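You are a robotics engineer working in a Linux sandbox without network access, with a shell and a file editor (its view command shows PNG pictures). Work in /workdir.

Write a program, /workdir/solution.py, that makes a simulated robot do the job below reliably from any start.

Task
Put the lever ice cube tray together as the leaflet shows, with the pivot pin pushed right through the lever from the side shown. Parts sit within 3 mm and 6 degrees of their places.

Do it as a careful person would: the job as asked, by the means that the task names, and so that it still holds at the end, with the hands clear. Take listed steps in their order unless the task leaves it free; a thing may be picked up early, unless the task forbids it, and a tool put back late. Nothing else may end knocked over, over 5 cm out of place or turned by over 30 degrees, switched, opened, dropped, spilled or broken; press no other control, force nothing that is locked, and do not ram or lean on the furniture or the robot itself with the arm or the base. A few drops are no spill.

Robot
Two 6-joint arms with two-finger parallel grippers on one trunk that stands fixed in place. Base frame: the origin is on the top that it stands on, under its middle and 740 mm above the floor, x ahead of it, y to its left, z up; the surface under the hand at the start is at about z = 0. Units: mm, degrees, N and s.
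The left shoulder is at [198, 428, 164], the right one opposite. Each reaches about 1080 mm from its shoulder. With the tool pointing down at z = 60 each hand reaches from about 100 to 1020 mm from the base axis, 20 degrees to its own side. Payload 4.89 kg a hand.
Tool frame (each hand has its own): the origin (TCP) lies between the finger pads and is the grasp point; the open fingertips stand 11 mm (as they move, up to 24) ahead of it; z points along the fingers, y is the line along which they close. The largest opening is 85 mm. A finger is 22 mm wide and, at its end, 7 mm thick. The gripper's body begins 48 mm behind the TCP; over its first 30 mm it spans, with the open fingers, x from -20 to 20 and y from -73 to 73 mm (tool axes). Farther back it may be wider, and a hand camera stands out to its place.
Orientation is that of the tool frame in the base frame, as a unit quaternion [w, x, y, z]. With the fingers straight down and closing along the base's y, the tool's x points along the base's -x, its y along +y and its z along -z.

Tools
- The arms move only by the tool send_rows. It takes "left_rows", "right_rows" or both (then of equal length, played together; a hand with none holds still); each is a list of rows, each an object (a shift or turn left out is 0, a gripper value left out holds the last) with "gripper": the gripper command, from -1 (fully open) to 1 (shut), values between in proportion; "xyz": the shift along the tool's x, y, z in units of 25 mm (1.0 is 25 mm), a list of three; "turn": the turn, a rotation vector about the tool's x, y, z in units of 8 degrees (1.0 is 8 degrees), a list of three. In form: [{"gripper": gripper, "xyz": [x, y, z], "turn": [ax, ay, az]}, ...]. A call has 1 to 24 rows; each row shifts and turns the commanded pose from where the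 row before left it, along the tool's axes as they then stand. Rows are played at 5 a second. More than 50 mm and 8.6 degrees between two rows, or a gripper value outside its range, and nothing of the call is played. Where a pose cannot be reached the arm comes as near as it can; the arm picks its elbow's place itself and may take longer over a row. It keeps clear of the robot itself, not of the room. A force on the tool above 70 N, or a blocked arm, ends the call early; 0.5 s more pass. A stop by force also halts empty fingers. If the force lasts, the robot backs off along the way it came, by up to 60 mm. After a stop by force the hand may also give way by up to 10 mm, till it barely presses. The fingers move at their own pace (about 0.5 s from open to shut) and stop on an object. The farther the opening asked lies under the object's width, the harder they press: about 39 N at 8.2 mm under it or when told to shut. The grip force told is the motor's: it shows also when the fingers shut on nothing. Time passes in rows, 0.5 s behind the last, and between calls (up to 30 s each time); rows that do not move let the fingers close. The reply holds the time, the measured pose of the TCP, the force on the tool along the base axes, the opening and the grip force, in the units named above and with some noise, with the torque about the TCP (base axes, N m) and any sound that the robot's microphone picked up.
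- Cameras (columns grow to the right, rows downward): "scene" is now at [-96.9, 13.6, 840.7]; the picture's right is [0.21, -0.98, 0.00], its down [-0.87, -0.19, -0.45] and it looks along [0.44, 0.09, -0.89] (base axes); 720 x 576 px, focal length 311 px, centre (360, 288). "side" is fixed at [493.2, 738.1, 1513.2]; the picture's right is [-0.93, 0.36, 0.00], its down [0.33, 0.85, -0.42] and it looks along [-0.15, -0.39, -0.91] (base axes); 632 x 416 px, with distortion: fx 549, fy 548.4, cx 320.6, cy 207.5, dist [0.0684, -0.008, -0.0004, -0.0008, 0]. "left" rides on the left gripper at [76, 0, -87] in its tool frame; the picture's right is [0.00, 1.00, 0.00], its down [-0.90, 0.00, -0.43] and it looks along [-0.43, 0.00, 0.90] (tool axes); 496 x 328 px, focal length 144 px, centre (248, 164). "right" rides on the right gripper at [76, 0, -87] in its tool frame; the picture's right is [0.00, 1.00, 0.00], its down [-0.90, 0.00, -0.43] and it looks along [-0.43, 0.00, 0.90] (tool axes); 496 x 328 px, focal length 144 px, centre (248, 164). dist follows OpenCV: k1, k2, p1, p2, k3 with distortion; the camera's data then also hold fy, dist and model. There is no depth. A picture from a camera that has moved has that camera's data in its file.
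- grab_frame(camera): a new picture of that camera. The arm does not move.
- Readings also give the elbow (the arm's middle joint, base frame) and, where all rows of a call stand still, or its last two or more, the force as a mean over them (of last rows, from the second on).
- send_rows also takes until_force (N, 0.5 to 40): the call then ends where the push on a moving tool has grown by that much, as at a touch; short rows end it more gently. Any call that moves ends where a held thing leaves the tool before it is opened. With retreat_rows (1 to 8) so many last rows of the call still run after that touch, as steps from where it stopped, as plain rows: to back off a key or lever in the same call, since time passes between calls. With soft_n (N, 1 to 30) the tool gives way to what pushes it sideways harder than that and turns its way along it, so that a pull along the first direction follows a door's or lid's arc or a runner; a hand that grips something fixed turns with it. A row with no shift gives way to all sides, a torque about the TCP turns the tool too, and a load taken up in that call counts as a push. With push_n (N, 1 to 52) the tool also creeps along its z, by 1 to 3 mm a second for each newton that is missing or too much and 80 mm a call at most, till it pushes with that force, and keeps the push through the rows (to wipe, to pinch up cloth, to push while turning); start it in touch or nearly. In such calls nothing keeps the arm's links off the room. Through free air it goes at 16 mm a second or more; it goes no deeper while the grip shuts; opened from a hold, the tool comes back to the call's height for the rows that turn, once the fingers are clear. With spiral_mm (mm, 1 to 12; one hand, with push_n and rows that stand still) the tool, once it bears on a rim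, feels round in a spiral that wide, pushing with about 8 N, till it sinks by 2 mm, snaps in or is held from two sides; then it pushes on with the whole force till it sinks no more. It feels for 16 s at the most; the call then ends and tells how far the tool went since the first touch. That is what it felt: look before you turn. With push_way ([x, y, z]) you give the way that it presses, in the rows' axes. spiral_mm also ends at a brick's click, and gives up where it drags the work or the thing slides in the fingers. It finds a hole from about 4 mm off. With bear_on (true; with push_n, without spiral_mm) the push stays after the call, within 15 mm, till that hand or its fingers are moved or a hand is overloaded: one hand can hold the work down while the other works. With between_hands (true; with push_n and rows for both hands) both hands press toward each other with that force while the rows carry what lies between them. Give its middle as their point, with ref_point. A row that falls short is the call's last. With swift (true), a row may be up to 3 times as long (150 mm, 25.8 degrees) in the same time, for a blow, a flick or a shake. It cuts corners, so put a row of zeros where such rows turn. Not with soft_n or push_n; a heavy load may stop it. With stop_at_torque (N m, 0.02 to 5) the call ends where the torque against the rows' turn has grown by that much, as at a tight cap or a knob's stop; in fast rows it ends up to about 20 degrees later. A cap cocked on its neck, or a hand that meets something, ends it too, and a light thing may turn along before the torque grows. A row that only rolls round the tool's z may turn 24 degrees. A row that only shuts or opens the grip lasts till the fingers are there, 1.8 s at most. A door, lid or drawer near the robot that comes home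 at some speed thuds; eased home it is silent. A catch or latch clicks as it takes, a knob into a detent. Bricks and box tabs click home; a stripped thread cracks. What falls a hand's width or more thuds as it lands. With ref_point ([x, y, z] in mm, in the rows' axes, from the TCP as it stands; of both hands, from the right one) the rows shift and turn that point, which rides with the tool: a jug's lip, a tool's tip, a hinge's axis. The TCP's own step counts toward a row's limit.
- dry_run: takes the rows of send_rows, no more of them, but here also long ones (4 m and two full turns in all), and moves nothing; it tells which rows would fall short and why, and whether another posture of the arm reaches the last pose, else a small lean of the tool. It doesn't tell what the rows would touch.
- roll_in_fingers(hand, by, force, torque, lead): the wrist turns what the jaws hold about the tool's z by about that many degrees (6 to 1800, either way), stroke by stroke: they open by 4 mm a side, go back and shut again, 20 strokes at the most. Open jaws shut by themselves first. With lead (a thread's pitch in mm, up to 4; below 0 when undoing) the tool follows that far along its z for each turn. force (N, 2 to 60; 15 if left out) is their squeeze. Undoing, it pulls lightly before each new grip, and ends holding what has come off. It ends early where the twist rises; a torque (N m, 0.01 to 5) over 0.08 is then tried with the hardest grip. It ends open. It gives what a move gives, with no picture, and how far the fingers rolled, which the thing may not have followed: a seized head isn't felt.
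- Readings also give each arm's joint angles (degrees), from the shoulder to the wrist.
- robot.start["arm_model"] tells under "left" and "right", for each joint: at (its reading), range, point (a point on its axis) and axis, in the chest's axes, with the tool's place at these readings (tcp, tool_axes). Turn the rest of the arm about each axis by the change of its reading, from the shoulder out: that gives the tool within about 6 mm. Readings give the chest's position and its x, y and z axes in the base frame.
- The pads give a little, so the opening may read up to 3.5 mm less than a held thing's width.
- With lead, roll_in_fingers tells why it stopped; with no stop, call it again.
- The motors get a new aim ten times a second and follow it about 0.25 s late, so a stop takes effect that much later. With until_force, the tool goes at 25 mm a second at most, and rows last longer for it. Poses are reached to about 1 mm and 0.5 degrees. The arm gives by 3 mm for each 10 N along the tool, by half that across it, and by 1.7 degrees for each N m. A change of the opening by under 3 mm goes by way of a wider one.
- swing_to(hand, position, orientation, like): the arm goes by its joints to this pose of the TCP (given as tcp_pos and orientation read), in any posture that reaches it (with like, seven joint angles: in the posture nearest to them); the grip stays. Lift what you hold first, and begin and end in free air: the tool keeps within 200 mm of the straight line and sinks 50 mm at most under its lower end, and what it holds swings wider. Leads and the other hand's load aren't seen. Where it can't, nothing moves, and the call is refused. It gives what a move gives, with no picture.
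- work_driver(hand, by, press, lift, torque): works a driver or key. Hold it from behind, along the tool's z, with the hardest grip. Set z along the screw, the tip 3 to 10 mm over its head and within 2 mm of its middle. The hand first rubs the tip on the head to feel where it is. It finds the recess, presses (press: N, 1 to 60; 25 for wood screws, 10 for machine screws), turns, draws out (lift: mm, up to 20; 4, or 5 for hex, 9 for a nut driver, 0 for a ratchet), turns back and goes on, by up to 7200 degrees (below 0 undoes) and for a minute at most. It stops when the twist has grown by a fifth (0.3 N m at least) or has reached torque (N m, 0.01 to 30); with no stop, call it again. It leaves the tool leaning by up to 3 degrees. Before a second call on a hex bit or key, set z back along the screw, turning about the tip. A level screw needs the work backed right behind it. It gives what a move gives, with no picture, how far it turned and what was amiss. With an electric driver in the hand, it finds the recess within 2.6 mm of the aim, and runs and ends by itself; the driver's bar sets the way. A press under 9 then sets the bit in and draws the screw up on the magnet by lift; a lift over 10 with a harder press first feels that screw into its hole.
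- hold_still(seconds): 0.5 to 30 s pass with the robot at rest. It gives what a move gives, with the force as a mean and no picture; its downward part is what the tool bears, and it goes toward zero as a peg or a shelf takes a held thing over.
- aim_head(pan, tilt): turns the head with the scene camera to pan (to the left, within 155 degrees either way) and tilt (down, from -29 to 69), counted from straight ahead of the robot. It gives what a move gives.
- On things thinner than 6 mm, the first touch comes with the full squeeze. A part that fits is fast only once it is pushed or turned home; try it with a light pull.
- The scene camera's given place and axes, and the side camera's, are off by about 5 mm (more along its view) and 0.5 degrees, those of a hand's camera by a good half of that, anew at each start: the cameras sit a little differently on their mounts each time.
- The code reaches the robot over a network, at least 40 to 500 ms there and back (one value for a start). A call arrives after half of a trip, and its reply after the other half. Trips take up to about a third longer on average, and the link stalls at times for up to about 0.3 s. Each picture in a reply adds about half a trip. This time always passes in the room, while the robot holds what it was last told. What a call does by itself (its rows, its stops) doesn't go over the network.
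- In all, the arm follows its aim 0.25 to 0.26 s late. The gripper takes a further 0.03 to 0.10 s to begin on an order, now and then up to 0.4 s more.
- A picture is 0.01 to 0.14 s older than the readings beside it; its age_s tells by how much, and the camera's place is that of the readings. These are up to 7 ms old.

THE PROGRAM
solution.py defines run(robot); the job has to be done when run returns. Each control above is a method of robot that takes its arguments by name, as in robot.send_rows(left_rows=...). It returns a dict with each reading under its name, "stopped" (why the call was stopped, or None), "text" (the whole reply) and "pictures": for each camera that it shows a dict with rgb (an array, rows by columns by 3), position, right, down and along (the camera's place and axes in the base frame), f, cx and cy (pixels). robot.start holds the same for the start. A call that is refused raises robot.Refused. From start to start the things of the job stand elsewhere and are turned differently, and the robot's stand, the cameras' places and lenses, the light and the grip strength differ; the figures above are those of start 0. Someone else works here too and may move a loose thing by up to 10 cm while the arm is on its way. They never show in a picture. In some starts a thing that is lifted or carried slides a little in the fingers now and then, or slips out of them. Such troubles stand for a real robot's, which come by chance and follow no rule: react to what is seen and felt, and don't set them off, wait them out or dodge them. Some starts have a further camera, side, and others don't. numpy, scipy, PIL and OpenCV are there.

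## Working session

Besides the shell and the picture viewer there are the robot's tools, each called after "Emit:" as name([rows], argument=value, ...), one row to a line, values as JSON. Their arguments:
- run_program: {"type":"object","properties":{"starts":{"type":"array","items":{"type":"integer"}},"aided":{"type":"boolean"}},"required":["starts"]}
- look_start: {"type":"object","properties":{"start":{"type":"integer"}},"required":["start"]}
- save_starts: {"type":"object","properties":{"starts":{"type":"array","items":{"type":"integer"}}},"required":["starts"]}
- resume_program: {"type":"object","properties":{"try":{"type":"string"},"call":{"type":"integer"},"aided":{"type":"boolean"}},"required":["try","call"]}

Start 0 reads:
t: 0.0
left_tcp_pos: [171.7, 811.9, 244.0]
left_orientation: [0.0, 0.0, 1.0, 0.0]
left_ft_force: [0.0, -0.9, 0.0]
left_torque: [0.01, 0.04, -0.02]
left_width: 85.1
left_grasp_force: 0.1
left_joint angles: [-93.3, -13.1, 0.0, 116.6, 103.6, 90.0, -93.3]
left_elbow: [71.1, 327.0, 577.5]
right_tcp_pos: [465.0, 93.6, 250.4]
right_orientation: [0.0, 0.0, 1.0, 0.0]
right_ft_force: [0.8, -0.1, 0.0]
right_torque: [0.02, -0.01, 0.02]
right_width: 85.3
right_grasp_force: 0.1
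right_joint angles: [39.9, 21.3, 0.0, 78.7, 99.9, 90.0, 39.9]
right_elbow: [175.4, -318.9, 560.4]
chest position: [0.0, -0.0, 163.8]
chest axes: [[1.0, 0.0, 0.0], [0.0, 1.0, 0.0], [0.0, 0.0, 1.0]]
head pan, tilt: [12.1, 63.2]
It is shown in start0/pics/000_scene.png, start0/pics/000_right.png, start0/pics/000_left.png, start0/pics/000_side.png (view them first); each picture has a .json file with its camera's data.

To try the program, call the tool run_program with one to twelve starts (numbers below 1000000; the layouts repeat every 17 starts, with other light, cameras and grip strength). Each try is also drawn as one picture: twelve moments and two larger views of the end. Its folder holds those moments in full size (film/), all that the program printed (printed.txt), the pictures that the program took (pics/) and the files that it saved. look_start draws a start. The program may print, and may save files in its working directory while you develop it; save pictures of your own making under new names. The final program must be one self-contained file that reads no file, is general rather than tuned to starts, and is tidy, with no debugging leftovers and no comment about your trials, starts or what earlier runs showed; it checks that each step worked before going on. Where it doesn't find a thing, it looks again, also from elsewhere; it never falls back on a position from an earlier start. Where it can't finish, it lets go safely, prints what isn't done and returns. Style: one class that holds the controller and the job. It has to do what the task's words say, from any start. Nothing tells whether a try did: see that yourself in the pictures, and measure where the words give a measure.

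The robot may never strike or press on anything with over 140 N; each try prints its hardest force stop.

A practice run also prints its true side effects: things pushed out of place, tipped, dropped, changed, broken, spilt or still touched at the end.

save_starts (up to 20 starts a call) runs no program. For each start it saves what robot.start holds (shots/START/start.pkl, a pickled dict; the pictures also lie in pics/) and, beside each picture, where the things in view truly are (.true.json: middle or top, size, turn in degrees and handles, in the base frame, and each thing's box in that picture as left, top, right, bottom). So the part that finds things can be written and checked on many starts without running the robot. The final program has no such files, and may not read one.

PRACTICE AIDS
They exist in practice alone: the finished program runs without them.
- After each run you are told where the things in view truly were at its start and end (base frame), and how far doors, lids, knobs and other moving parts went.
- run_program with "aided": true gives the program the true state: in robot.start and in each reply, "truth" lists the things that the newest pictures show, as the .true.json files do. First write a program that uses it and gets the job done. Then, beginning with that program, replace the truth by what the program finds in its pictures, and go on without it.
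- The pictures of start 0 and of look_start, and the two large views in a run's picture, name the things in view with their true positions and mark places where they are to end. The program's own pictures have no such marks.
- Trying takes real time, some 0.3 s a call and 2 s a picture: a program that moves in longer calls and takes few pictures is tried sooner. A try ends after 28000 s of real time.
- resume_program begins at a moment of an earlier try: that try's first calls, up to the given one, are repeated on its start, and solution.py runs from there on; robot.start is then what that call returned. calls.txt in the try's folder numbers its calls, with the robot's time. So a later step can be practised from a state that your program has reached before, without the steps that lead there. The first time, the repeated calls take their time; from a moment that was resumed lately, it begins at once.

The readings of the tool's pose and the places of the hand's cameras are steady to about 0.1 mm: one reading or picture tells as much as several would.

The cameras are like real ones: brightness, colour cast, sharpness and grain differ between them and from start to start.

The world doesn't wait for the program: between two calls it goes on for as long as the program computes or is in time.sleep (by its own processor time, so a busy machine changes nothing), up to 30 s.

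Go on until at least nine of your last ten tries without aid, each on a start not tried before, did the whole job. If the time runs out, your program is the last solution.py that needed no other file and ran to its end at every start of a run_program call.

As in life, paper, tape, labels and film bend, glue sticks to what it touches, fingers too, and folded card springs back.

```bash
cd /workdir; ls -laR . | head -50; cat start0/pics/*.json; nproc; free -g
```

```text
.:
total 16
drwxr-xr-x  4 agent agent 4096 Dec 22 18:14 .
drwxr-xr-x 22 root  root  4096 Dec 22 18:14 ..
drwxr-xr-x  2 agent agent 4096 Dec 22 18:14 pics
drwxr-xr-x  3 agent agent 4096 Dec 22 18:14 start0

./pics:
total 8
drwxr-xr-x 2 agent agent 4096 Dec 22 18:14 .
drwxr-xr-x 4 agent agent 4096 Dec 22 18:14 ..

./start0:
total 12
drwxr-xr-x 3 agent agent 4096 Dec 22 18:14 .
drwxr-xr-x 4 agent agent 4096 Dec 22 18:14 ..
drwxr-xr-x 2 agent agent 4096 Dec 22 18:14 pics

./start0/pics:
total 1416
drwxr-xr-x 2 agent agent   4096 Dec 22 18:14 .
drwxr-xr-x 3 agent agent   4096 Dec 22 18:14 ..
-rw-r--r-- 1 agent agent    190 Jan  1  1970 000_left.json
-rw-r--r-- 1 agent agent 205734 Jan  1  1970 000_left.png
-rw-r--r-- 1 agent agent    187 Jan  1  1970 000_right.json
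-rw-r--r-- 1 agent agent 239479 Jan  1  1970 000_right.png
-rw-r--r-- 1 agent agent    194 Jan  1  1970 000_scene.json
-rw-r--r-- 1 agent agent 556991 Jan  1  1970 000_scene.png
-rw-r--r-- 1 agent agent    275 Jan  1  1970 000_side.json
-rw-r--r-- 1 agent agent 416897 Jan  1  1970 000_side.png
{"position": [94.9, 812.2, 330.6], "right": [0.0002, 1.0, -0.0009], "down": [0.9033, 0.0002, 0.429], "along": [0.429, -0.0009, -0.9033], "f": 144.5, "cx": 248.0, "cy": 164.0, "age_s": 0.038}{"position": [389.3, 94.1, 336.9], "right": [0.0, 1.0, -0.0012], "down": [0.9033, 0.0005, 0.429], "along": [0.429, -0.0011, -0.9033], "f": 144.5, "cx": 248.0, "cy": 164.0, "age_s": 0.046}{"position": [-96.9, 13.6, 840.7], "right": [0.2099, -0.9777, 0.0], "down": [-0.8729, -0.1874, -0.4505], "along": [0.4404, 0.0946, -0.8928], "f": 310.9, "cx": 360.0, "cy": 288.0, "age_s": 0.046}{"position": [493.2, 738.1, 1513.2], "right": [-0.9325, 0.3613, 0.0], "down": [0.3283, 0.8473, -0.4175], "along": [-0.1508, -0.3893, -0.9087], "f": 549.0, "cx": 320.6, "cy": 207.5, "fy": 548.4, "dist": [0.0684, -0.008, -0.0004, -0.0008, 0], "model": "radial", "age_s": 0.035}2
               total        used        free      shared  buff/cache   available
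Mem:               3           0           3           0           0           3
Swap:              0           0           0
```

View /workdir/start0/pics/000_scene.png

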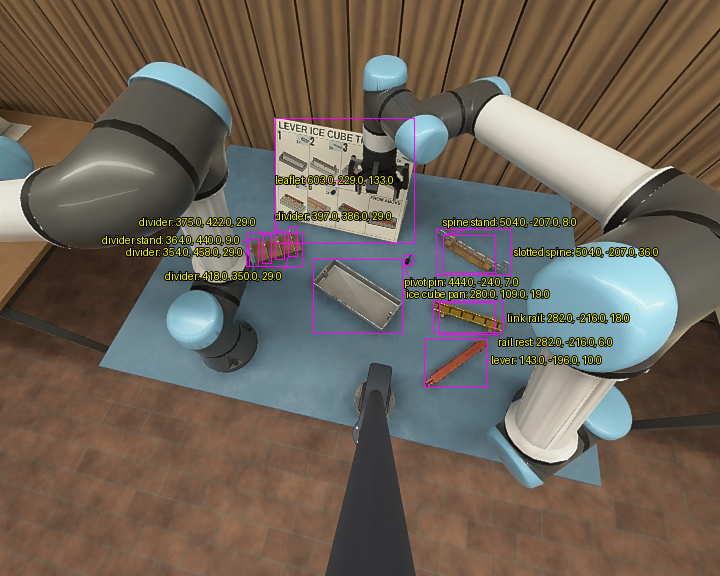

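View /workdir/start0/pics/000_right.png

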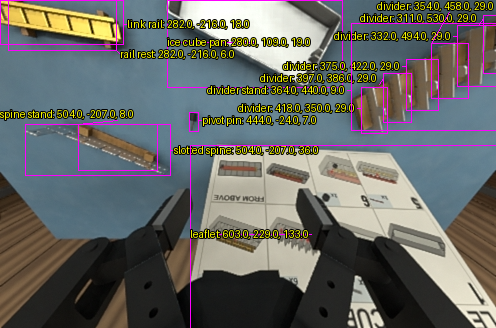

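View /workdir/start0/pics/000_left.png

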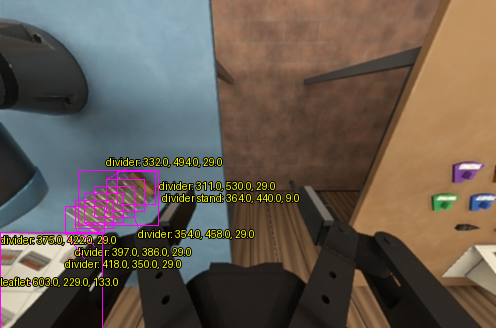

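View /workdir/start0/pics/000_side.png

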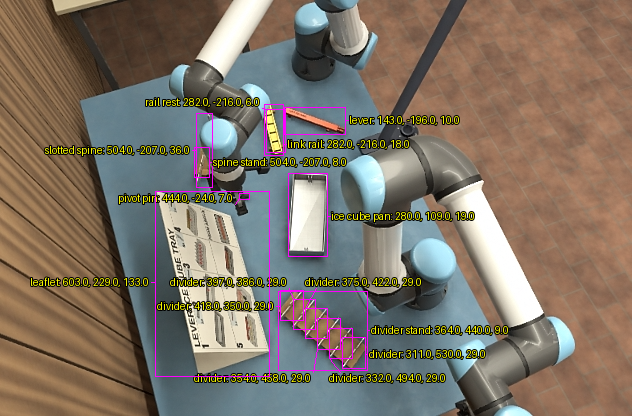

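Emit:
save_starts(starts=[0,1,2,3,4,5,6,7,8,9,10,11,12,13,14,15,16])

```text
shots/0: start.pkl, pics/000_scene.true.json, pics/000_right.true.json, pics/000_left.true.json, pics/000_side.true.json
shots/1: start.pkl, pics/000_scene.true.json, pics/000_right.true.json, pics/000_left.true.json, pics/000_side.true.json
shots/2: start.pkl, pics/000_scene.true.json, pics/000_right.true.json, pics/000_left.true.json, pics/000_side.true.json
shots/3: start.pkl, pics/000_scene.true.json, pics/000_right.true.json, pics/000_left.true.json, pics/000_side.true.json
shots/4: start.pkl, pics/000_scene.true.json, pics/000_right.true.json, pics/000_left.true.json, pics/000_side.true.json
shots/5: start.pkl, pics/000_scene.true.json, pics/000_right.true.json, pics/000_left.true.json, pics/000_side.true.json
shots/6: start.pkl, pics/000_scene.true.json, pics/000_right.true.json, pics/000_left.true.json, pics/000_side.true.json
shots/7: start.pkl, pics/000_scene.true.json, pics/000_right.true.json, pics/000_left.true.json, pics/000_side.true.json
shots/8: start.pkl, pics/000_scene.true.json, pics/000_right.true.json, pics/000_left.true.json, pics/000_side.true.json
shots/9: start.pkl, pics/000_scene.true.json, pics/000_right.true.json, pics/000_left.true.json, pics/000_side.true.json
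shots/10: start.pkl, pics/000_scene.true.json, pics/000_right.true.json, pics/000_left.true.json, pics/000_side.true.json
shots/11: start.pkl, pics/000_scene.true.json, pics/000_right.true.json, pics/000_left.true.json, pics/000_side.true.json
shots/12: start.pkl, pics/000_scene.true.json, pics/000_right.true.json, pics/000_left.true.json, pics/000_side.true.json
shots/13: start.pkl, pics/000_scene.true.json, pics/000_right.true.json, pics/000_left.true.json, pics/000_side.true.json
shots/14: start.pkl, pics/000_scene.true.json, pics/000_right.true.json, pics/000_left.true.json, pics/000_side.true.json
shots/15: start.pkl, pics/000_scene.true.json, pics/000_right.true.json, pics/000_left.true.json, pics/000_side.true.json
shots/16: start.pkl, pics/000_scene.true.json, pics/000_right.true.json, pics/000_left.true.json, pics/000_side.true.json
```

```bash
cd /workdir; ls -R shots | head -40; cat shots/0/pics/*scene*.true.json; python3 -c "
import pickle
d=pickle.load(open('shots/0/start.pkl','rb'))
for k,v in d.items():
    if k!='pictures': print(k,v)
for k,v in d['pictures'].items(): print(k,{a:b for a,b in v.items() if a!='rgb'})
"; python3 -V; pip list 2>/dev/null
```

```text
shots:
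0
1
10
11
12
13
14
15
16
2
3
4
5
6
7
8
9

shots/0:
pics
start.pkl

shots/0/pics:
000_left.json
000_left.png
000_left.true.json
000_right.json
000_right.png
000_right.true.json
000_scene.json
000_scene.png
000_scene.true.json
000_side.json
000_side.png
000_side.true.json

shots/1:
pics
start.pkl
{"time_s": 0.0, "things": [{"name": "ice cube pan", "centre": [280.0, 109.0, 19.0], "size": [250.0, 104.0, 38.0], "yaw": 66.0, "tilt": 0, "foot_top_z": [0.0, 38.0], "box": [313, 259, 402, 333]}, {"name": "slotted spine", "centre": [504.0, -207.0, 36.0], "size": [242.0, 3.0, 62.0], "yaw": -117.0, "tilt": 0, "foot_top_z": [5.0, 67.0], "box": [436, 229, 510, 275]}, {"name": "divider", "centre": [311.0, 530.0, 29.0], "size": [3.0, 95.0, 48.0], "yaw": -59.0, "tilt": 0, "foot_top_z": [5.0, 53.0]}, {"name": "divider", "centre": [332.0, 494.0, 29.0], "size": [3.0, 95.0, 48.0], "yaw": -59.0, "tilt": 0, "foot_top_z": [5.0, 53.0]}, {"name": "divider", "centre": [354.0, 458.0, 29.0], "size": [3.0, 95.0, 48.0], "yaw": -59.0, "tilt": 0, "foot_top_z": [5.0, 53.0], "box": [249, 238, 258, 266]}, {"name": "divider", "centre": [375.0, 422.0, 29.0], "size": [3.0, 95.0, 48.0], "yaw": -59.0, "tilt": 0, "foot_top_z": [5.0, 53.0], "box": [262, 234, 271, 263]}, {"name": "divider", "centre": [397.0, 386.0, 29.0], "size": [3.0, 95.0, 48.0], "yaw": -59.0, "tilt": 0, "foot_top_z": [5.0, 53.0], "box": [275, 231, 284, 259]}, {"name": "divider", "centre": [418.0, 350.0, 29.0], "size": [3.0, 95.0, 48.0], "yaw": -59.0, "tilt": 0, "foot_top_z": [5.0, 53.0], "box": [288, 227, 297, 256]}, {"name": "link rail", "centre": [282.0, -216.0, 18.0], "size": [192.0, 30.0, 11.0], "yaw": -97.0, "tilt": 0, "foot_top_z": [12.0, 23.0], "box": [433, 301, 503, 332]}, {"name": "lever", "centre": [143.0, -196.0, 10.0], "size": [206.0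, 30.0, 19.0], "yaw": 136.0, "tilt": 0, "foot_top_z": [0.0, 19.0], "box": [424, 339, 487, 387]}, {"name": "pivot pin", "centre": [444.0, -24.0, 7.0], "size": [15.0, 15.0, 40.0], "yaw": -107.0, "tilt": 90, "foot_top_z": [0.0, 15.0], "box": [404, 254, 412, 265]}, {"name": "leaflet", "centre": [603.0, 229.0, 133.0], "size": [420.0, 193.0, 265.0], "yaw": -93.0, "tilt": 0, "foot_top_z": [0.0, 265.0], "box": [275, 118, 414, 243]}, {"name": "spine stand", "centre": [504.0, -207.0, 8.0], "size": [160.0, 40.0, 16.0], "yaw": -117.0, "tilt": 0, "foot_top_z": [0.0, 16.0], "box": [443, 235, 495, 272]}, {"name": "divider stand", "centre": [364.0, 440.0, 9.0], "size": [250.0, 72.0, 17.0], "yaw": -59.0, "tilt": 0, "foot_top_z": [0.0, 17.0], "box": [246, 233, 302, 266]}, {"name": "rail rest", "centre": [282.0, -216.0, 6.0], "size": [146.0, 50.0, 12.0], "yaw": -97.0, "tilt": 0, "foot_top_z": [0.0, 12.0], "box": [439, 302, 494, 334]}]}stopped None
text t: 0.0
left_tcp_pos: [171.7, 811.9, 244.0]
left_orientation: [0.0, 0.0, 1.0, 0.0]
left_ft_force: [0.0, -0.9, 0.0]
left_torque: [0.01, 0.04, -0.02]
left_width: 85.1
left_grasp_force: 0.1
left_joint angles: [-93.3, -13.1, 0.0, 116.6, 103.6, 90.0, -93.3]
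left_elbow: [71.1, 327.0, 577.5]
right_tcp_pos: [465.0, 93.6, 250.4]
right_orientation: [0.0, 0.0, 1.0, 0.0]
right_ft_force: [0.8, -0.1, 0.0]
right_torque: [0.02, -0.01, 0.02]
right_width: 85.3
right_grasp_force: 0.1
right_joint angles: [39.9, 21.3, 0.0, 78.7, 99.9, 90.0, 39.9]
right_elbow: [175.4, -318.9, 560.4]
chest position: [0.0, -0.0, 163.8]
chest axes: [[1.0, 0.0, 0.0], [0.0, 1.0, 0.0], [0.0, 0.0, 1.0]]
head pan, tilt: [12.1, 63.2]
t 0.0
left_tcp_pos [171.7, 811.9, 244.0]
left_orientation [0.0, 0.0, 1.0, 0.0]
left_ft_force [0.0, -0.9, 0.0]
left_torque [0.01, 0.04, -0.02]
left_width 85.1
left_grasp_force 0.1
left_joint angles [-93.3, -13.1, 0.0, 116.6, 103.6, 90.0, -93.3]
left_elbow [71.1, 327.0, 577.5]
right_tcp_pos [465.0, 93.6, 250.4]
right_orientation [0.0, 0.0, 1.0, 0.0]
right_ft_force [0.8, -0.1, 0.0]
right_torque [0.02, -0.01, 0.02]
right_width 85.3
right_grasp_force 0.1
right_joint angles [39.9, 21.3, 0.0, 78.7, 99.9, 90.0, 39.9]
right_elbow [175.4, -318.9, 560.4]
chest position [0.0, -0.0, 163.8]
chest axes [[1.0, 0.0, 0.0], [0.0, 1.0, 0.0], [0.0, 0.0, 1.0]]
head pan, tilt [12.1, 63.2]
arm_model {'left': {'at': [-93.29, -13.08, 0.0, 116.64, 103.57, 90.0, -93.29], 'range': [[-170.0, 170.0], [-95.0, 112.0], [0.0, 0.0], [2.0, 164.0], [-66.0, 273.0], [-170.0, 170.0], [-175.0, 175.0]], 'point': [[60.0, 420.0, 0.0], [197.8, 427.9, 0.0], [197.8, 427.9, 0.0], [72.5, 324.4, 414.0], [50.6, 704.8, 322.1], [177.4, 712.1, 322.1], [171.7, 811.9, 222.1]], 'axis': [[0.0, 0.0, -1.0], [-0.9983, -0.0574, 0.0], [0.0, 0.0, 0.0], [-0.9983, -0.0574, 0.0], [0.9983, 0.0574, 0.0], [-0.0574, 0.9984, 0.0001], [0.0, -0.0001, 1.0]], 'slides': [False, False, False, False, False, False, False], 'tcp': [171.7, 812.0, 80.1], 'tool_axes': [[-1.0, 0.0, 0.0], [0.0, 1.0, 0.0001], [0.0, 0.0001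, -1.0]]}, 'right': {'at': [39.91, 21.26, 0.0, 78.68, 99.94, 90.0, 39.91], 'range': [[-170.0, 170.0], [-95.0, 112.0], [0.0, 0.0], [2.0, 164.0], [-66.0, 273.0], [-170.0, 170.0], [-175.0, 175.0]], 'point': [[60.0, -420.0, 0.0], [-28.5, -314.1, 0.0], [-28.5, -314.1, 0.0], [173.7, -315.7, 396.1], [469.9, -68.0, 328.4], [388.4, 29.4, 328.4], [465.1, 93.5, 228.4]], 'axis': [[0.0, 0.0, 1.0], [-0.6416, 0.7671, 0.0], [0.0, 0.0, 0.0], [-0.6416, 0.7671, 0.0], [0.6416, -0.7671, 0.0], [-0.7671, -0.6416, 0.0], [0.0, 0.0001, -1.0]], 'slides': [False, False, False, False, False, False, False], 'tcp': [465.1, 93.6, 86.4], 'tool_axes': [[-1.0, 0.0, 0.0], [0.0, 1.0, 0.0001], [0.0, 0.0001, -1.0]]}}
scene {'position': array([-96.9,  13.6, 840.7]), 'right': array([ 0.2099, -0.9777,  0.    ]), 'down': array([-0.8729, -0.1874, -0.4505]), 'along': array([ 0.4404,  0.0946, -0.8928]), 'f': 310.9, 'cx': 360.0, 'cy': 288.0, 'age_s': 0.046}
right {'position': array([389.3,  94.1, 336.9]), 'right': array([ 0.    ,  1.    , -0.0012]), 'down': array([9.033e-01, 5.000e-04, 4.290e-01]), 'along': array([ 0.429 , -0.0011, -0.9033]), 'f': 144.5, 'cx': 248.0, 'cy': 164.0, 'age_s': 0.046}
left {'position': array([ 94.9, 812.2, 330.6]), 'right': array([ 2.e-04,  1.e+00, -9.e-04]), 'down': array([9.033e-01, 2.000e-04, 4.290e-01]), 'along': array([ 4.290e-01, -9.000e-04, -9.033e-01]), 'f': 144.5, 'cx': 248.0, 'cy': 164.0, 'age_s': 0.038}
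side {'position': array([ 493.2,  738.1, 1513.2]), 'right': array([-0.9325,  0.3613,  0.    ]), 'down': array([ 0.3283,  0.8473, -0.4175]), 'along': array([-0.1508, -0.3893, -0.9087]), 'f': 549.0, 'cx': 320.6, 'cy': 207.5, 'fy': 548.4, 'dist': array([ 0.0684, -0.008 , -0.0004, -0.0008,  0.    ]), 'model': 'radial', 'age_s': 0.035}
Python 3.13.15
```

```bash
cd /workdir; python3 -c "
import json,glob,pickle,numpy as np
for s in range(17):
    d=pickle.load(open(f'shots/{s}/start.pkl','rb'))
    print('==',s,list(d['pictures']),d['left_tcp_pos'],d['right_tcp_pos'],d['head pan, tilt'],d['chest position'], d['arm_model']['left']['point'][0], d['arm_model']['right']['point'][0])
    for k,v in d['pictures'].items(): print('   ',k,v['rgb'].shape,v['f'],v['position'],v.get('dist'))
    seen={}
    for f in glob.glob(f'shots/{s}/pics/*.true.json'):
        for t in json.load(open(f))['things']:
            seen[(t['name'],tuple(t['centre']))]=t
    for k,t in sorted(seen.items()):
        if t['name']!='divider' : print('  ',t['name'],t['centre'],t['size'],t['yaw'],t['tilt'])
    print('   dividers',[(t['yaw'],t['size']) for k,t in seen.items() if t['name']=='divider'][:1],sum(t['name']=='divider' for t in seen.values()))
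"; python3 -c "
import cv2,scipy,numpy,PIL;print(cv2.__version__,scipy.__version__,numpy.__version__,PIL.__version__)"; python3 -c "import matplotlib"; python3 -c "import torch";python3 -c "import sklearn"; which gcc g++
```

```text
== 0 ['scene', 'right', 'left', 'side'] [171.7, 811.9, 244.0] [465.0, 93.6, 250.4] [12.1, 63.2] [0.0, -0.0, 163.8] [60.0, 420.0, 0.0] [60.0, -420.0, 0.0]
    scene (576, 720, 3) 310.9 [-96.9  13.6 840.7] None
    right (328, 496, 3) 144.5 [389.3  94.1 336.9] None
    left (328, 496, 3) 144.5 [ 94.9 812.2 330.6] None
    side (416, 632, 3) 549.0 [ 493.2  738.1 1513.2] [ 0.0684 -0.008  -0.0004 -0.0008  0.    ]
   divider stand [364.0, 440.0, 9.0] [250.0, 72.0, 17.0] -59.0 0
   ice cube pan [280.0, 109.0, 19.0] [250.0, 104.0, 38.0] 66.0 0
   leaflet [603.0, 229.0, 133.0] [420.0, 193.0, 265.0] -93.0 0
   lever [143.0, -196.0, 10.0] [206.0, 30.0, 19.0] 136.0 0
   link rail [282.0, -216.0, 18.0] [192.0, 30.0, 11.0] -97.0 0
   pivot pin [444.0, -24.0, 7.0] [15.0, 15.0, 40.0] -107.0 90
   rail rest [282.0, -216.0, 6.0] [146.0, 50.0, 12.0] -97.0 0
   slotted spine [504.0, -207.0, 36.0] [242.0, 3.0, 62.0] -117.0 0
   spine stand [504.0, -207.0, 8.0] [160.0, 40.0, 16.0] -117.0 0
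   dividers [(-59.0, [3.0, 95.0, 48.0])] 6
4.12.0 1.16.1 2.3.5 12.3.0Traceback (most recent call last):
  File "<string>", line 5, in <module>
    print('==',s,list(d['pictures']),d['left_tcp_pos'],d['right_tcp_pos'],d['head pan, tilt'],d['chest position'], d['arm_model']['left']['point'][0], d['arm_model']['right']['point'][0])
                                                                          ~^^^^^^^^^^^^^^^^^^
KeyError: 'head pan, tilt'
Traceback (most recent call last):
  File "<string>", line 1, in <module>
    import matplotlib
ModuleNotFoundError: No module named 'matplotlib'
Traceback (most recent call last):
  File "<string>", line 1, in <module>
    import torch
ModuleNotFoundError: No module named 'torch'
Traceback (most recent call last):
  File "<string>", line 1, in <module>
    import sklearn
ModuleNotFoundError: No module named 'sklearn'
which: no gcc in (/usr/local/sbin:/usr/local/bin:/usr/sbin:/usr/bin:/sbin:/bin)
which: no g++ in (/usr/local/sbin:/usr/local/bin:/usr/sbin:/usr/bin:/sbin:/bin)
```

```bash
cd /workdir; python3 -c "
import json,glob,pickle,numpy as np
for s in range(17):
    d=pickle.load(open(f'shots/{s}/start.pkl','rb'))
    print('==',s,d['left_tcp_pos'],d['right_tcp_pos'],d.get('head pan, tilt'),d.get('chest position'), d['arm_model']['left']['point'][0], d['arm_model']['right']['point'][0])
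    print('   ',[(k,v['rgb'].shape[:2],v['f'],list(map(float,v['position'].round())) if k=='scene' else '', 'dist' in v) for k,v in d['pictures'].items()])
    seen={}
    for f in glob.glob(f'shots/{s}/pics/*.true.json'):
        for t in json.load(open(f))['things']:
            seen[(t['name'],tuple(t['centre']))]=t
    print('   ','; '.join(t['name'][-9:]+' %d,%d,%d y%d'%(*t['centre'],t['yaw'])+(' '+'x'.join('%d'%v for v in t['size'])) for k,t in sorted(seen.items()) if t['name'] not in('divider','spine stand','rail rest')))
    print('   dividers',[(t['yaw'],t['size']) for k,t in seen.items() if t['name']=='divider'][:1],sum(t['name']=='divider' for t in seen.values()))
print(pickle.load(open(f'shots/1/start.pkl','rb'))['text'])
"
```

```text
== 0 [171.7, 811.9, 244.0] [465.0, 93.6, 250.4] [12.1, 63.2] [0.0, -0.0, 163.8] [60.0, 420.0, 0.0] [60.0, -420.0, 0.0]
    [('scene', (576, 720), 310.9, [-97.0, 14.0, 841.0], False), ('right', (328, 496), 144.5, '', False), ('left', (328, 496), 144.5, '', False), ('side', (416, 632), 549.0, '', True)]
    der stand 364,440,9 y-59 250x72x17;  cube pan 280,109,19 y66 250x104x38; leaflet 603,229,133 y-93 420x193x265; lever 143,-196,10 y136 206x30x19; link rail 282,-216,18 y-97 192x30x11; pivot pin 444,-24,7 y-107 15x15x40; ted spine 504,-207,36 y-117 242x3x62
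   dividers [(-59.0, [3.0, 95.0, 48.0])] 6
== 1 [185.0, 806.7, 270.1] [474.4, 17.5, 249.5] None [0.0, -0.1, 164.1] [60.0, 420.0, 0.0] [60.0, -420.0, 0.0]
    [('scene', (576, 720), 791.3, [858.0, 974.0, 1249.0], False), ('right', (328, 496), 144.5, '', False), ('left', (328, 496), 144.5, '', False), ('side', (416, 632), 549.0, '', True)]
     cube pan 231,40,19 y-49 250x104x38; leaflet 595,-62,133 y-90 420x193x265; lever 144,-189,10 y134 206x30x19; link rail 301,-212,18 y-77 192x30x11; pivot pin 451,12,7 y-77 15x15x40; ted spine 435,-297,36 y-77 242x3x62
   dividers [(-118.0, [3.0, 95.0, 48.0])] 6
== 2 [451.9, 418.4, 344.9] [474.1, -28.4, 286.3] None [-0.1, -0.0, 164.1] [60.0, 420.0, 0.0] [60.0, -420.0, 0.0]
    [('scene', (576, 720), 791.3, [277.0, -1071.0, 924.0], False), ('right', (328, 496), 144.5, '', False), ('left', (328, 496), 144.5, '', False), ('side', (416, 632), 489.3, '', True)]
    der stand 286,334,9 y-88 250x72x17;  cube pan 218,-10,19 y6 250x104x38; leaflet 652,-95,133 y-75 420x193x265; lever 106,-209,10 y-149 206x30x19; link rail 350,-306,18 y-97 192x30x11; pivot pin 442,-25,7 y-73 15x15x40; ted spine 442,-345,36 y-91 242x3x62
   dividers [(-88.0, [3.0, 95.0, 48.0])] 6
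== 3 [573.0, 301.0, 256.4] [429.1, -795.0, 293.2] None [-0.1, -0.0, 164.1] [60.0, 420.0, 0.0] [60.0, -420.0, 0.0]
    [('scene', (576, 720), 613.9, [676.0, -995.0, 836.0], False), ('right', (328, 496), 144.5, '', False), ('left', (328, 496), 144.5, '', False), ('side', (416, 632), 443.1, '', True)]
    der stand 367,212,9 y-86 250x72x17;  cube pan 375,-15,19 y-169 250x104x38; leaflet 657,-47,133 y-99 420x193x265; lever 191,-496,10 y-101 206x30x19; link rail 339,-429,18 y-114 192x30x11; pivot pin 414,-250,7 y-70 15x15x40; ted spine 469,-449,36 y-77 242x3x62
   dividers [(-86.0, [3.0, 95.0, 48.0])] 6
== 4 [488.9, 275.2, 337.0] [586.9, -157.6, 308.4] None [0.1, -0.0, 163.9] [60.0, 420.0, 0.0] [60.0, -420.0, 0.0]
    [('scene', (576, 720), 723.9, [127.0, 718.0, 690.0], False), ('right', (328, 496), 144.5, '', False), ('left', (328, 496), 144.5, '', False), ('side', (416, 632), 459.5, '', True)]
    der stand 265,262,9 y-116 250x72x17;  cube pan 241,-33,19 y107 250x104x38; leaflet 662,-72,133 y-95 420x193x265; lever 303,-335,10 y-81 206x30x19; link rail 384,-313,18 y-88 192x30x11; pivot pin 286,-198,7 y-95 15x15x40; ted spine 467,-288,36 y-90 242x3x62
   dividers [(-116.0, [3.0, 95.0, 48.0])] 6
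== 5 [647.7, 391.1, 256.2] [541.7, -146.5, 322.9] None [0.0, 0.0, 164.1] [60.0, 420.0, 0.0] [60.0, -420.0, 0.0]
    [('scene', (576, 720), 661.1, [-74.0, -869.0, 692.0], False), ('right', (328, 496), 144.5, '', False), ('left', (328, 496), 144.5, '', False), ('side', (416, 632), 390.5, '', True)]
     cube pan 201,-99,19 y29 250x104x38; leaflet 665,37,133 y-91 420x193x265; lever 192,-307,10 y157 206x30x19; link rail 366,-326,18 y-65 192x30x11; pivot pin 479,-89,7 y-121 15x15x40; ted spine 493,-401,36 y-72 242x3x62
   dividers [(-89.0, [3.0, 95.0, 48.0])] 6
== 6 [453.8, 505.2, 251.5] [474.8, 0.9, 326.5] None [-0.1, 0.0, 164.0] [60.0, 420.0, 0.0] [60.0, -420.0, 0.0]
    [('scene', (576, 720), 688.3, [109.0, -829.0, 648.0], False), ('right', (328, 496), 144.5, '', False), ('left', (328, 496), 144.5, '', False), ('side', (416, 632), 529.3, '', True)]
    der stand 306,309,9 y-59 250x72x17;  cube pan 275,28,19 y177 250x104x38; leaflet 558,-58,133 y-80 420x193x265; lever 72,-253,10 y-161 206x30x19; link rail 279,-217,18 y-88 192x30x11; pivot pin 368,-77,7 y-54 15x15x40; ted spine 378,-330,36 y-81 242x3x62
   dividers [(-59.0, [3.0, 95.0, 48.0])] 6
== 7 [473.1, 390.9, 308.7] [560.8, -11.9, 304.4] None [0.1, 0.1, 163.9] [60.0, 420.0, 0.0] [60.0, -420.0, 0.0]
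    [('scene', (576, 720), 665.0, [278.0, -712.0, 743.0], False), ('right', (328, 496), 144.5, '', False), ('left', (328, 496), 144.5, '', False), ('side', (416, 632), 452.5, '', True)]
    der stand 240,328,9 y-118 250x72x17;  cube pan 336,40,19 y-13 250x104x38; leaflet 645,59,133 y-76 420x193x265; lever 112,-233,10 y40 206x30x19; link rail 259,-309,18 y-88 192x30x11; pivot pin 338,-87,7 y-97 15x15x40; ted spine 366,-237,36 y-119 242x3x62
   dividers [(-118.0, [3.0, 95.0, 48.0])] 6
== 8 [483.8, 284.0, 340.6] [549.0, -115.3, 278.0] None [-0.1, 0.2, 163.9] [60.0, 420.0, 0.0] [60.0, -420.0, 0.0]
    [('scene', (576, 720), 791.3, [-28.0, 731.0, 652.0], False), ('right', (328, 496), 144.5, '', False), ('left', (328, 496), 144.5, '', False), ('side', (416, 632), 529.6, '', True)]
    der stand 414,295,9 y-110 250x72x17;  cube pan 267,-46,19 y-93 250x104x38; leaflet 682,-76,133 y-82 420x193x265; lever 226,-288,10 y18 206x30x19; link rail 381,-249,18 y-85 192x30x11; pivot pin 394,-71,7 y-66 15x15x40; ted spine 488,-332,36 y-113 242x3x62
   dividers [(-110.0, [3.0, 95.0, 48.0])] 6
== 9 [313.8, 786.4, 252.9] [474.4, 16.8, 314.7] None [0.0, -0.0, 163.7] [60.0, 420.0, 0.0] [60.0, -420.0, 0.0]
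    [('scene', (576, 720), 786.1, [727.0, 764.0, 935.0], False), ('right', (328, 496), 144.5, '', False), ('left', (328, 496), 144.5, '', False), ('side', (416, 632), 446.2, '', True)]
     cube pan 185,119,19 y71 250x104x38; leaflet 648,89,133 y-83 420x193x265; lever 164,-235,10 y-104 206x30x19; link rail 339,-102,18 y-82 192x30x11; pivot pin 384,84,7 y-83 15x15x40; ted spine 424,-206,36 y-98 242x3x62
   dividers [(-113.0, [3.0, 95.0, 48.0])] 6
== 10 [315.9, 788.5, 277.7] [385.8, 44.3, 323.2] None [0.0, 0.1, 164.0] [60.0, 420.0, 0.0] [60.0, -420.0, 0.0]
    [('scene', (576, 720), 699.1, [597.0, 1024.0, 790.0], False), ('right', (328, 496), 144.5, '', False), ('left', (328, 496), 144.5, '', False), ('side', (416, 632), 501.5, '', True)]
     cube pan 171,146,19 y-174 250x104x38; leaflet 653,151,133 y-107 420x193x265; lever 120,-164,10 y-94 206x30x19; link rail 240,-194,18 y-72 192x30x11; pivot pin 391,-25,7 y-93 15x15x40; ted spine 404,-266,36 y-65 242x3x62
   dividers [(-119.0, [3.0, 95.0, 48.0])] 6
== 11 [599.1, 216.2, 256.5] [538.2, -267.3, 287.5] None [-0.1, 0.0, 164.2] [60.0, 420.0, 0.0] [60.0, -420.0, 0.0]
    [('scene', (576, 720), 791.3, [-319.0, 983.0, 1368.0], False), ('right', (328, 496), 144.5, '', False), ('left', (328, 496), 144.5, '', False), ('side', (416, 632), 380.6, '', True)]
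    der stand 402,206,9 y-119 250x72x17;  cube pan 196,-126,19 y-72 250x104x38; leaflet 670,-233,133 y-103 420x193x265; lever 260,-394,10 y-74 206x30x19; link rail 384,-355,18 y-101 192x30x11; pivot pin 457,-126,7 y-89 15x15x40; ted spine 486,-425,36 y-94 242x3x62
   dividers [(-119.0, [3.0, 95.0, 48.0])] 6
== 12 [174.2, 777.4, 302.1] [558.5, -51.5, 332.6] [-5.8, 69.4] [-0.0, 0.1, 163.8] [60.0, 420.0, 0.0] [60.0, -420.0, 0.0]
    [('scene', (576, 720), 291.7, [-104.0, -6.0, 834.0], False), ('right', (328, 496), 144.5, '', False), ('left', (328, 496), 144.5, '', False), ('side', (416, 632), 455.0, '', True)]
     cube pan 224,4,19 y-89 250x104x38; leaflet 591,-6,133 y-88 420x193x265; lever -8,-258,10 y-22 206x30x19; link rail 218,-297,18 y-112 192x30x11; pivot pin 323,-17,7 y-100 15x15x40; ted spine 398,-301,36 y-72 242x3x62
   dividers [(-80.0, [3.0, 95.0, 48.0])] 6
== 13 [481.4, 414.4, 256.5] [553.8, -90.2, 326.4] None [0.0, -0.1, 163.9] [60.0, 420.0, 0.0] [60.0, -420.0, 0.0]
    [('scene', (576, 720), 791.3, [-123.0, 1052.0, 1549.0], False), ('right', (328, 496), 144.5, '', False), ('left', (328, 496), 144.5, '', False), ('side', (416, 632), 512.9, '', True)]
    der stand 272,342,9 y-65 250x72x17;  cube pan 253,-10,19 y60 250x104x38; leaflet 651,-7,133 y-104 420x193x265; lever 163,-261,10 y-21 206x30x19; link rail 383,-278,18 y-96 192x30x11; pivot pin 447,-91,7 y-62 15x15x40; ted spine 455,-297,36 y-89 242x3x62
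   dividers [(-65.0, [3.0, 95.0, 48.0])] 6
== 14 [534.4, 499.0, 287.0] [387.0, 31.7, 336.2] None [0.1, 0.1, 164.1] [60.0, 420.0, 0.0] [60.0, -420.0, 0.0]
    [('scene', (576, 720), 681.2, [392.0, -708.0, 864.0], False), ('right', (328, 496), 144.5, '', False), ('left', (328, 496), 144.5, '', False), ('side', (416, 632), 549.0, '', True)]
    der stand 314,367,9 y-62 250x72x17;  cube pan 251,18,19 y-98 250x104x38; leaflet 587,122,133 y-76 420x193x265; lever 47,-212,10 y32 206x30x19; link rail 235,-284,18 y-96 192x30x11; pivot pin 391,19,7 y-102 15x15x40; ted spine 332,-325,36 y-102 242x3x62
   dividers [(-62.0, [3.0, 95.0, 48.0])] 6
== 15 [329.8, 508.9, 338.4] [474.5, 16.7, 322.0] None [-0.1, 0.0, 164.1] [60.0, 420.0, 0.0] [60.0, -420.0, 0.0]
    [('scene', (576, 720), 588.6, [680.0, 538.0, 918.0], False), ('right', (328, 496), 144.5, '', False), ('left', (328, 496), 144.5, '', False), ('side', (416, 632), 363.4, '', True)]
    der stand 329,454,9 y-110 250x72x17;  cube pan 195,63,19 y9 250x104x38; leaflet 574,222,133 y-74 420x193x265; lever 50,-151,10 y37 206x30x19; link rail 261,-131,18 y-73 192x30x11; pivot pin 364,171,7 y-65 15x15x40; ted spine 384,-104,36 y-95 242x3x62
   dividers [(-110.0, [3.0, 95.0, 48.0])] 6
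== 16 [540.5, 150.6, 332.3] [561.4, -233.7, 301.2] None [0.1, -0.1, 164.0] [60.0, 420.0, 0.0] [60.0, -420.0, 0.0]
    [('scene', (576, 720), 650.0, [108.0, -862.0, 662.0], False), ('right', (328, 496), 144.5, '', False), ('left', (328, 496), 144.5, '', False), ('side', (416, 632), 474.1, '', True)]
    der stand 321,167,9 y-75 250x72x17;  cube pan 280,-67,19 y-169 250x104x38; leaflet 669,-121,133 y-87 420x193x265; lever 228,-357,10 y-71 206x30x19; link rail 375,-356,18 y-93 192x30x11; pivot pin 313,-244,7 y-93 15x15x40; ted spine 457,-397,36 y-86 242x3x62
   dividers [(-75.0, [3.0, 95.0, 48.0])] 6
t: 0.0
left_tcp_pos: [185.0, 806.7, 270.1]
left_orientation: [0.0, 0.0, 1.0, 0.0]
left_ft_force: [0.8, 0.2, 0.2]
left_torque: [-0.02, 0.01, -0.02]
left_width: 85.2
left_grasp_force: 0.1
left_joint angles: [-91.3, -14.0, 0.0, 113.4, 99.4, 90.0, -91.3]
left_elbow: [69.4, 317.5, 575.8]
right_tcp_pos: [474.4, 17.5, 249.5]
right_orientation: [0.0, 0.0, 1.0, 0.0]
right_ft_force: [-0.8, 0.0, 0.8]
right_torque: [0.03, 0.03, 0.01]
right_width: 85.2
right_grasp_force: 0.0
right_joint angles: [33.7, 14.3, 0.0, 88.2, 102.5, 90.0, 33.7]
right_elbow: [145.5, -354.4, 576.1]
chest position: [0.0, -0.1, 164.1]
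chest axes: [[1.0, 0.0, 0.0], [0.0, 1.0, 0.0], [0.0, 0.0, 1.0]]
```

```bash
cd /workdir; mkdir -p v; python3 -c "
import cv2,numpy as np
ims=[cv2.resize(cv2.imread(f'shots/{s}/pics/000_scene.png'),(600,480),interpolation=cv2.INTER_AREA) for s in range(1,13)]
cv2.imwrite('v/m1.png',np.vstack([np.hstack(ims[i*3:i*3+3]) for i in range(2)]))
cv2.imwrite('v/m2.png',np.vstack([np.hstack(ims[i*3:i*3+3]) for i in range(2,4)]))
"
```

```text
(no output)
```

View /workdir/v/m1.png

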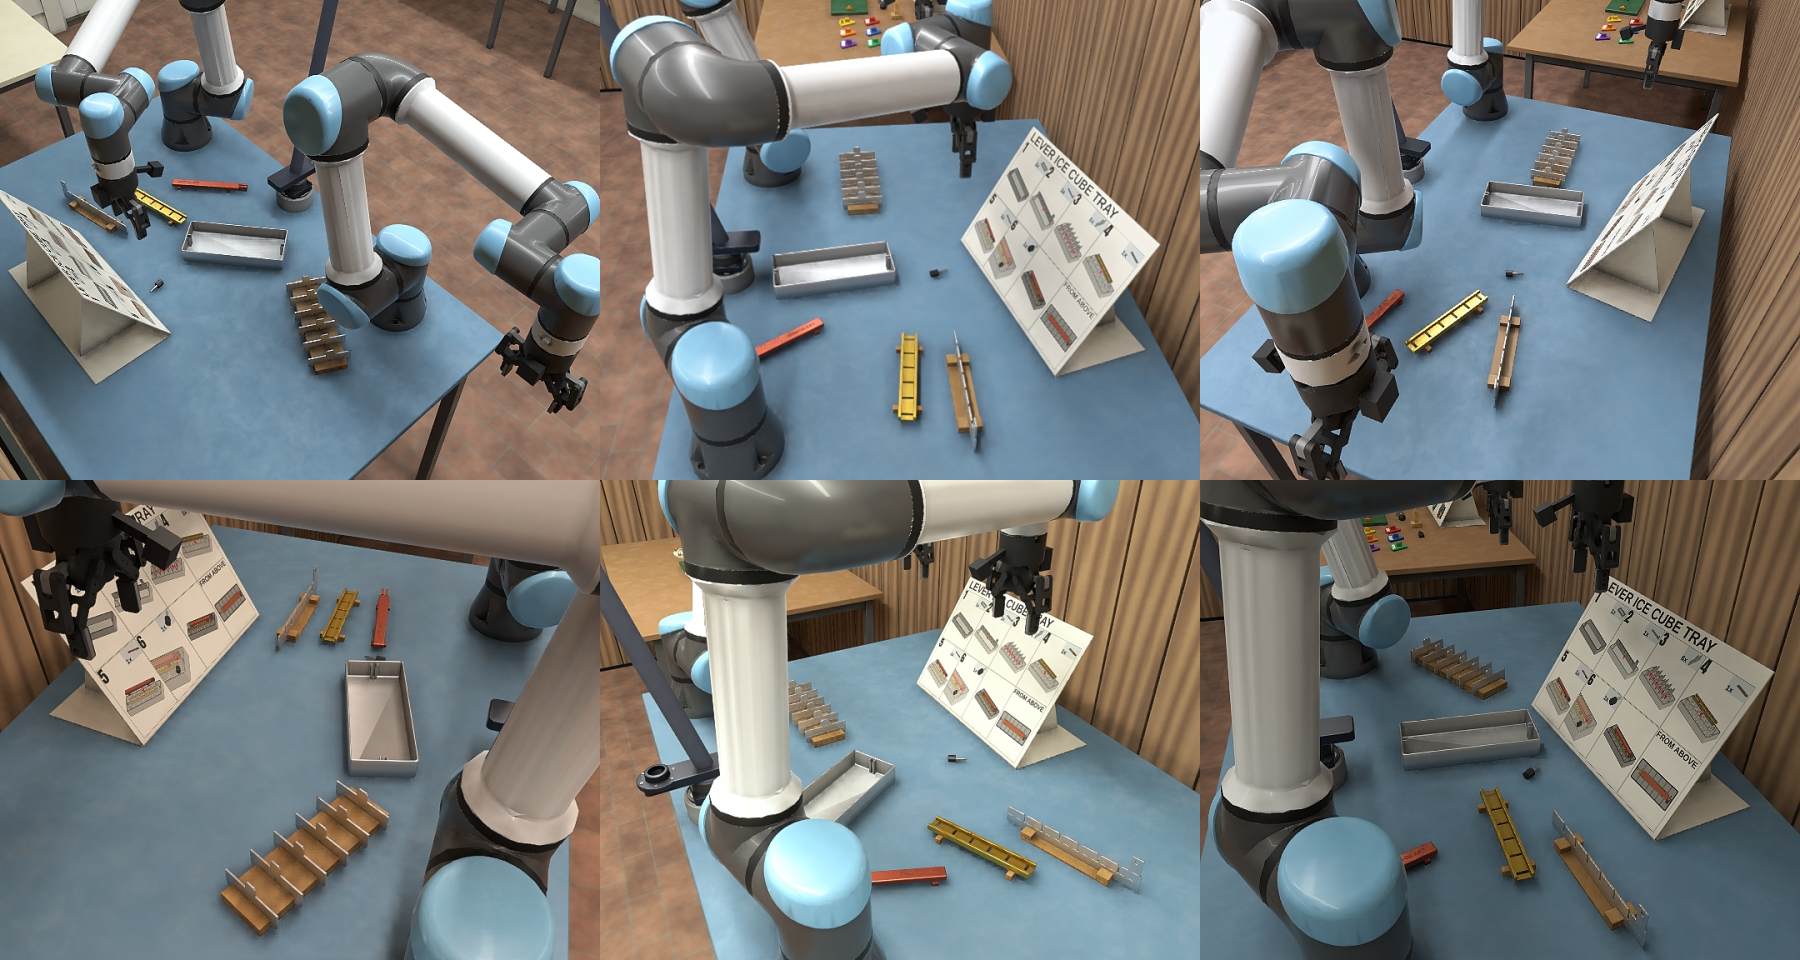

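View /workdir/v/m2.png

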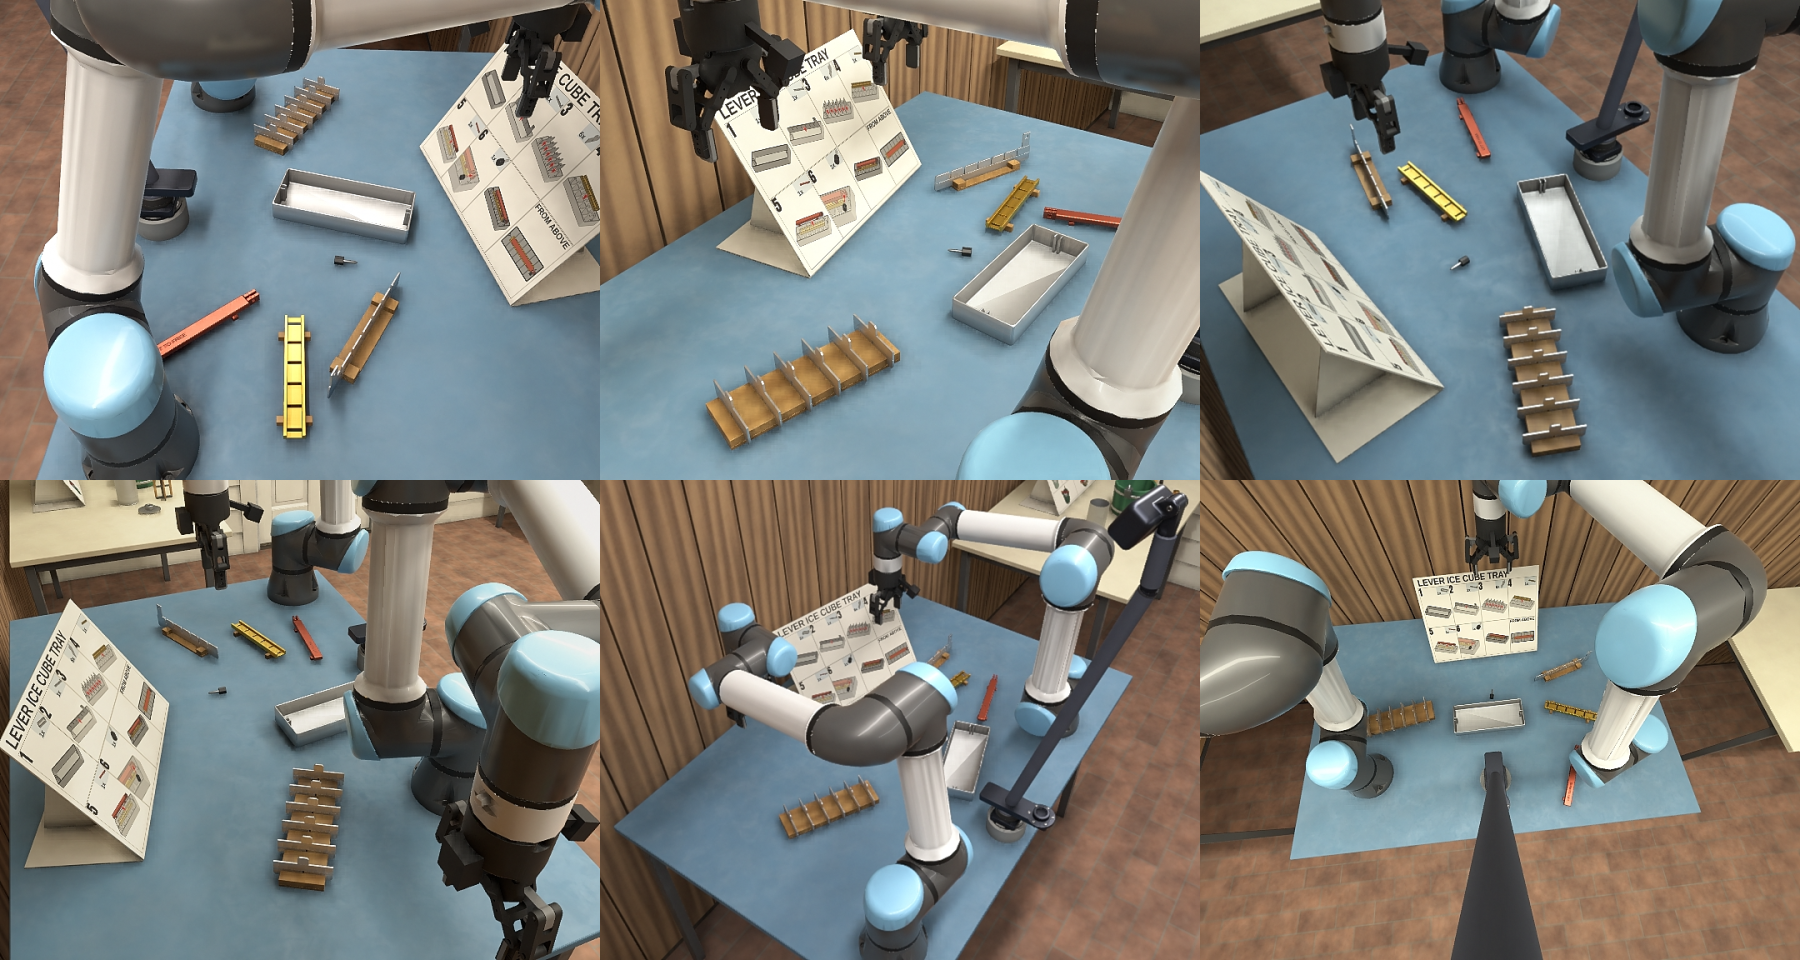

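```bash
cd /workdir; cat > base.py <<'EOF'
import numpy as np, cv2, pickle
from scipy.spatial.transform import Rotation as Rot

def Rz(d): return Rot.from_euler('z', d, degrees=True).as_matrix()
def Ry(d): return Rot.from_euler('y', d, degrees=True).as_matrix()
def Rx(d): return Rot.from_euler('x', d, degrees=True).as_matrix()
DOWN = np.diag([-1., 1., -1.])
CAM = np.array([76., 0, -87.])
class Base:
    def __init__(s, robot):
        s.r = robot; s.last = robot.start; s.n = 0; s.saved = []
    def pose(s, h):
        q = s.last[h + '_orientation']
        return np.array(s.last[h + '_tcp_pos'], float), Rot.from_quat([q[1], q[2], q[3], q[0]]).as_matrix()
    def call(s, name, **k):
        r = getattr(s.r, name)(**k)
        s.last = {**s.last, **r}
        if r.get('stopped'): print('STOPPED', name, r['stopped'])
        return r
    def rows(s, p0, R0, p, R, step=40, turn=8):
        rv = Rot.from_matrix(R0.T @ R).as_rotvec(degrees=True)
        n = int(max(1, np.ceil(np.linalg.norm(p - p0) / step), np.ceil(np.linalg.norm(rv) / turn)))
        out = []; Rc = R0
        for i in range(n):
            out.append({'xyz': list(Rc.T @ (p - p0) / n / 25), 'turn': list(rv / n / 8)})
            Rc = Rc @ Rot.from_rotvec(rv / n, degrees=True).as_matrix()
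        return out
    def move(s, h, p, R, step=40, grip=None, **k):
        rows = s.rows(*s.pose(h), np.array(p, float), R, step)
        if grip is not None: rows[0]['gripper'] = grip
        for i in range(0, len(rows), 24):
            r = s.call('send_rows', **{h + '_rows': rows[i:i + 24]}, **k)
        pp, RR = s.pose(h)
        print('move err', (pp - p).round(2), Rot.from_matrix(RR.T @ R).as_rotvec(degrees=True).round(2), list(r.get('pictures', {})))
        return r
    def snap(s, h, tag):
        r = s.call('grab_frame', camera=h)
        pic = r['pictures'][h]
        s.saved.append(dict(tag=tag, pic=pic, pose=s.pose(h) if h in ('left', 'right') else None, truth=r.get('truth')))
        pickle.dump(s.saved, open('snaps.pkl', 'wb'))
        return pic
EOF
cat > e1.py <<'EOF'
def run(robot):
    b = Base(robot)
    T = {t['name']: t for t in robot.start['truth']}
    print(robot.start['truth'][:2])
    L = T['leaflet']; c = np.array(L['centre']); Y = Rz(L['yaw'] + 90)
    h = 'right'
    r = b.move(h, b.pose(h)[0] + [-100, 0, 0], DOWN)
    print(r['text'])
    # leaflet front: bottom edge at x=-96, top about x=+55
    n = Y @ np.array([-np.cos(np.radians(30)), 0, np.sin(np.radians(30))])
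    up = Y @ np.array([np.sin(np.radians(30)), 0, np.cos(np.radians(30))])
    o = c + Y @ np.array([-96, 0, -133])
    R = Y @ Ry(-35) @ DOWN
    R = Y @ Ry(-60) @ DOWN @ Rz(0)
    for v, d in ((200, 130), (100,130)):
        for u in (-150, -50, 50, 150):
            cam = o + up * (v-40) + Y @ np.array([0, u, 0]) + n * d
            p = cam - R @ CAM
            print(p)
            b.move(h, p, R); b.snap(h, f'leaf{v}_{u}')
EOF
cat base.py e1.py > solution.py
```

```text
(no output)
```

```bash
cd /workdir; python3 -c "
import cv2,numpy as np
im=cv2.imread('shots/8/pics/000_scene.png')[20:350,120:420]
a=cv2.resize(im,None,fx=3,fy=3,interpolation=cv2.INTER_CUBIC)
im=cv2.imread('shots/6/pics/000_scene.png')[110:440,390:690]
b=cv2.resize(im,None,fx=3,fy=3,interpolation=cv2.INTER_CUBIC)
cv2.imwrite('v/a.png',np.hstack([a,b]))
"
```

```text
(no output)
```

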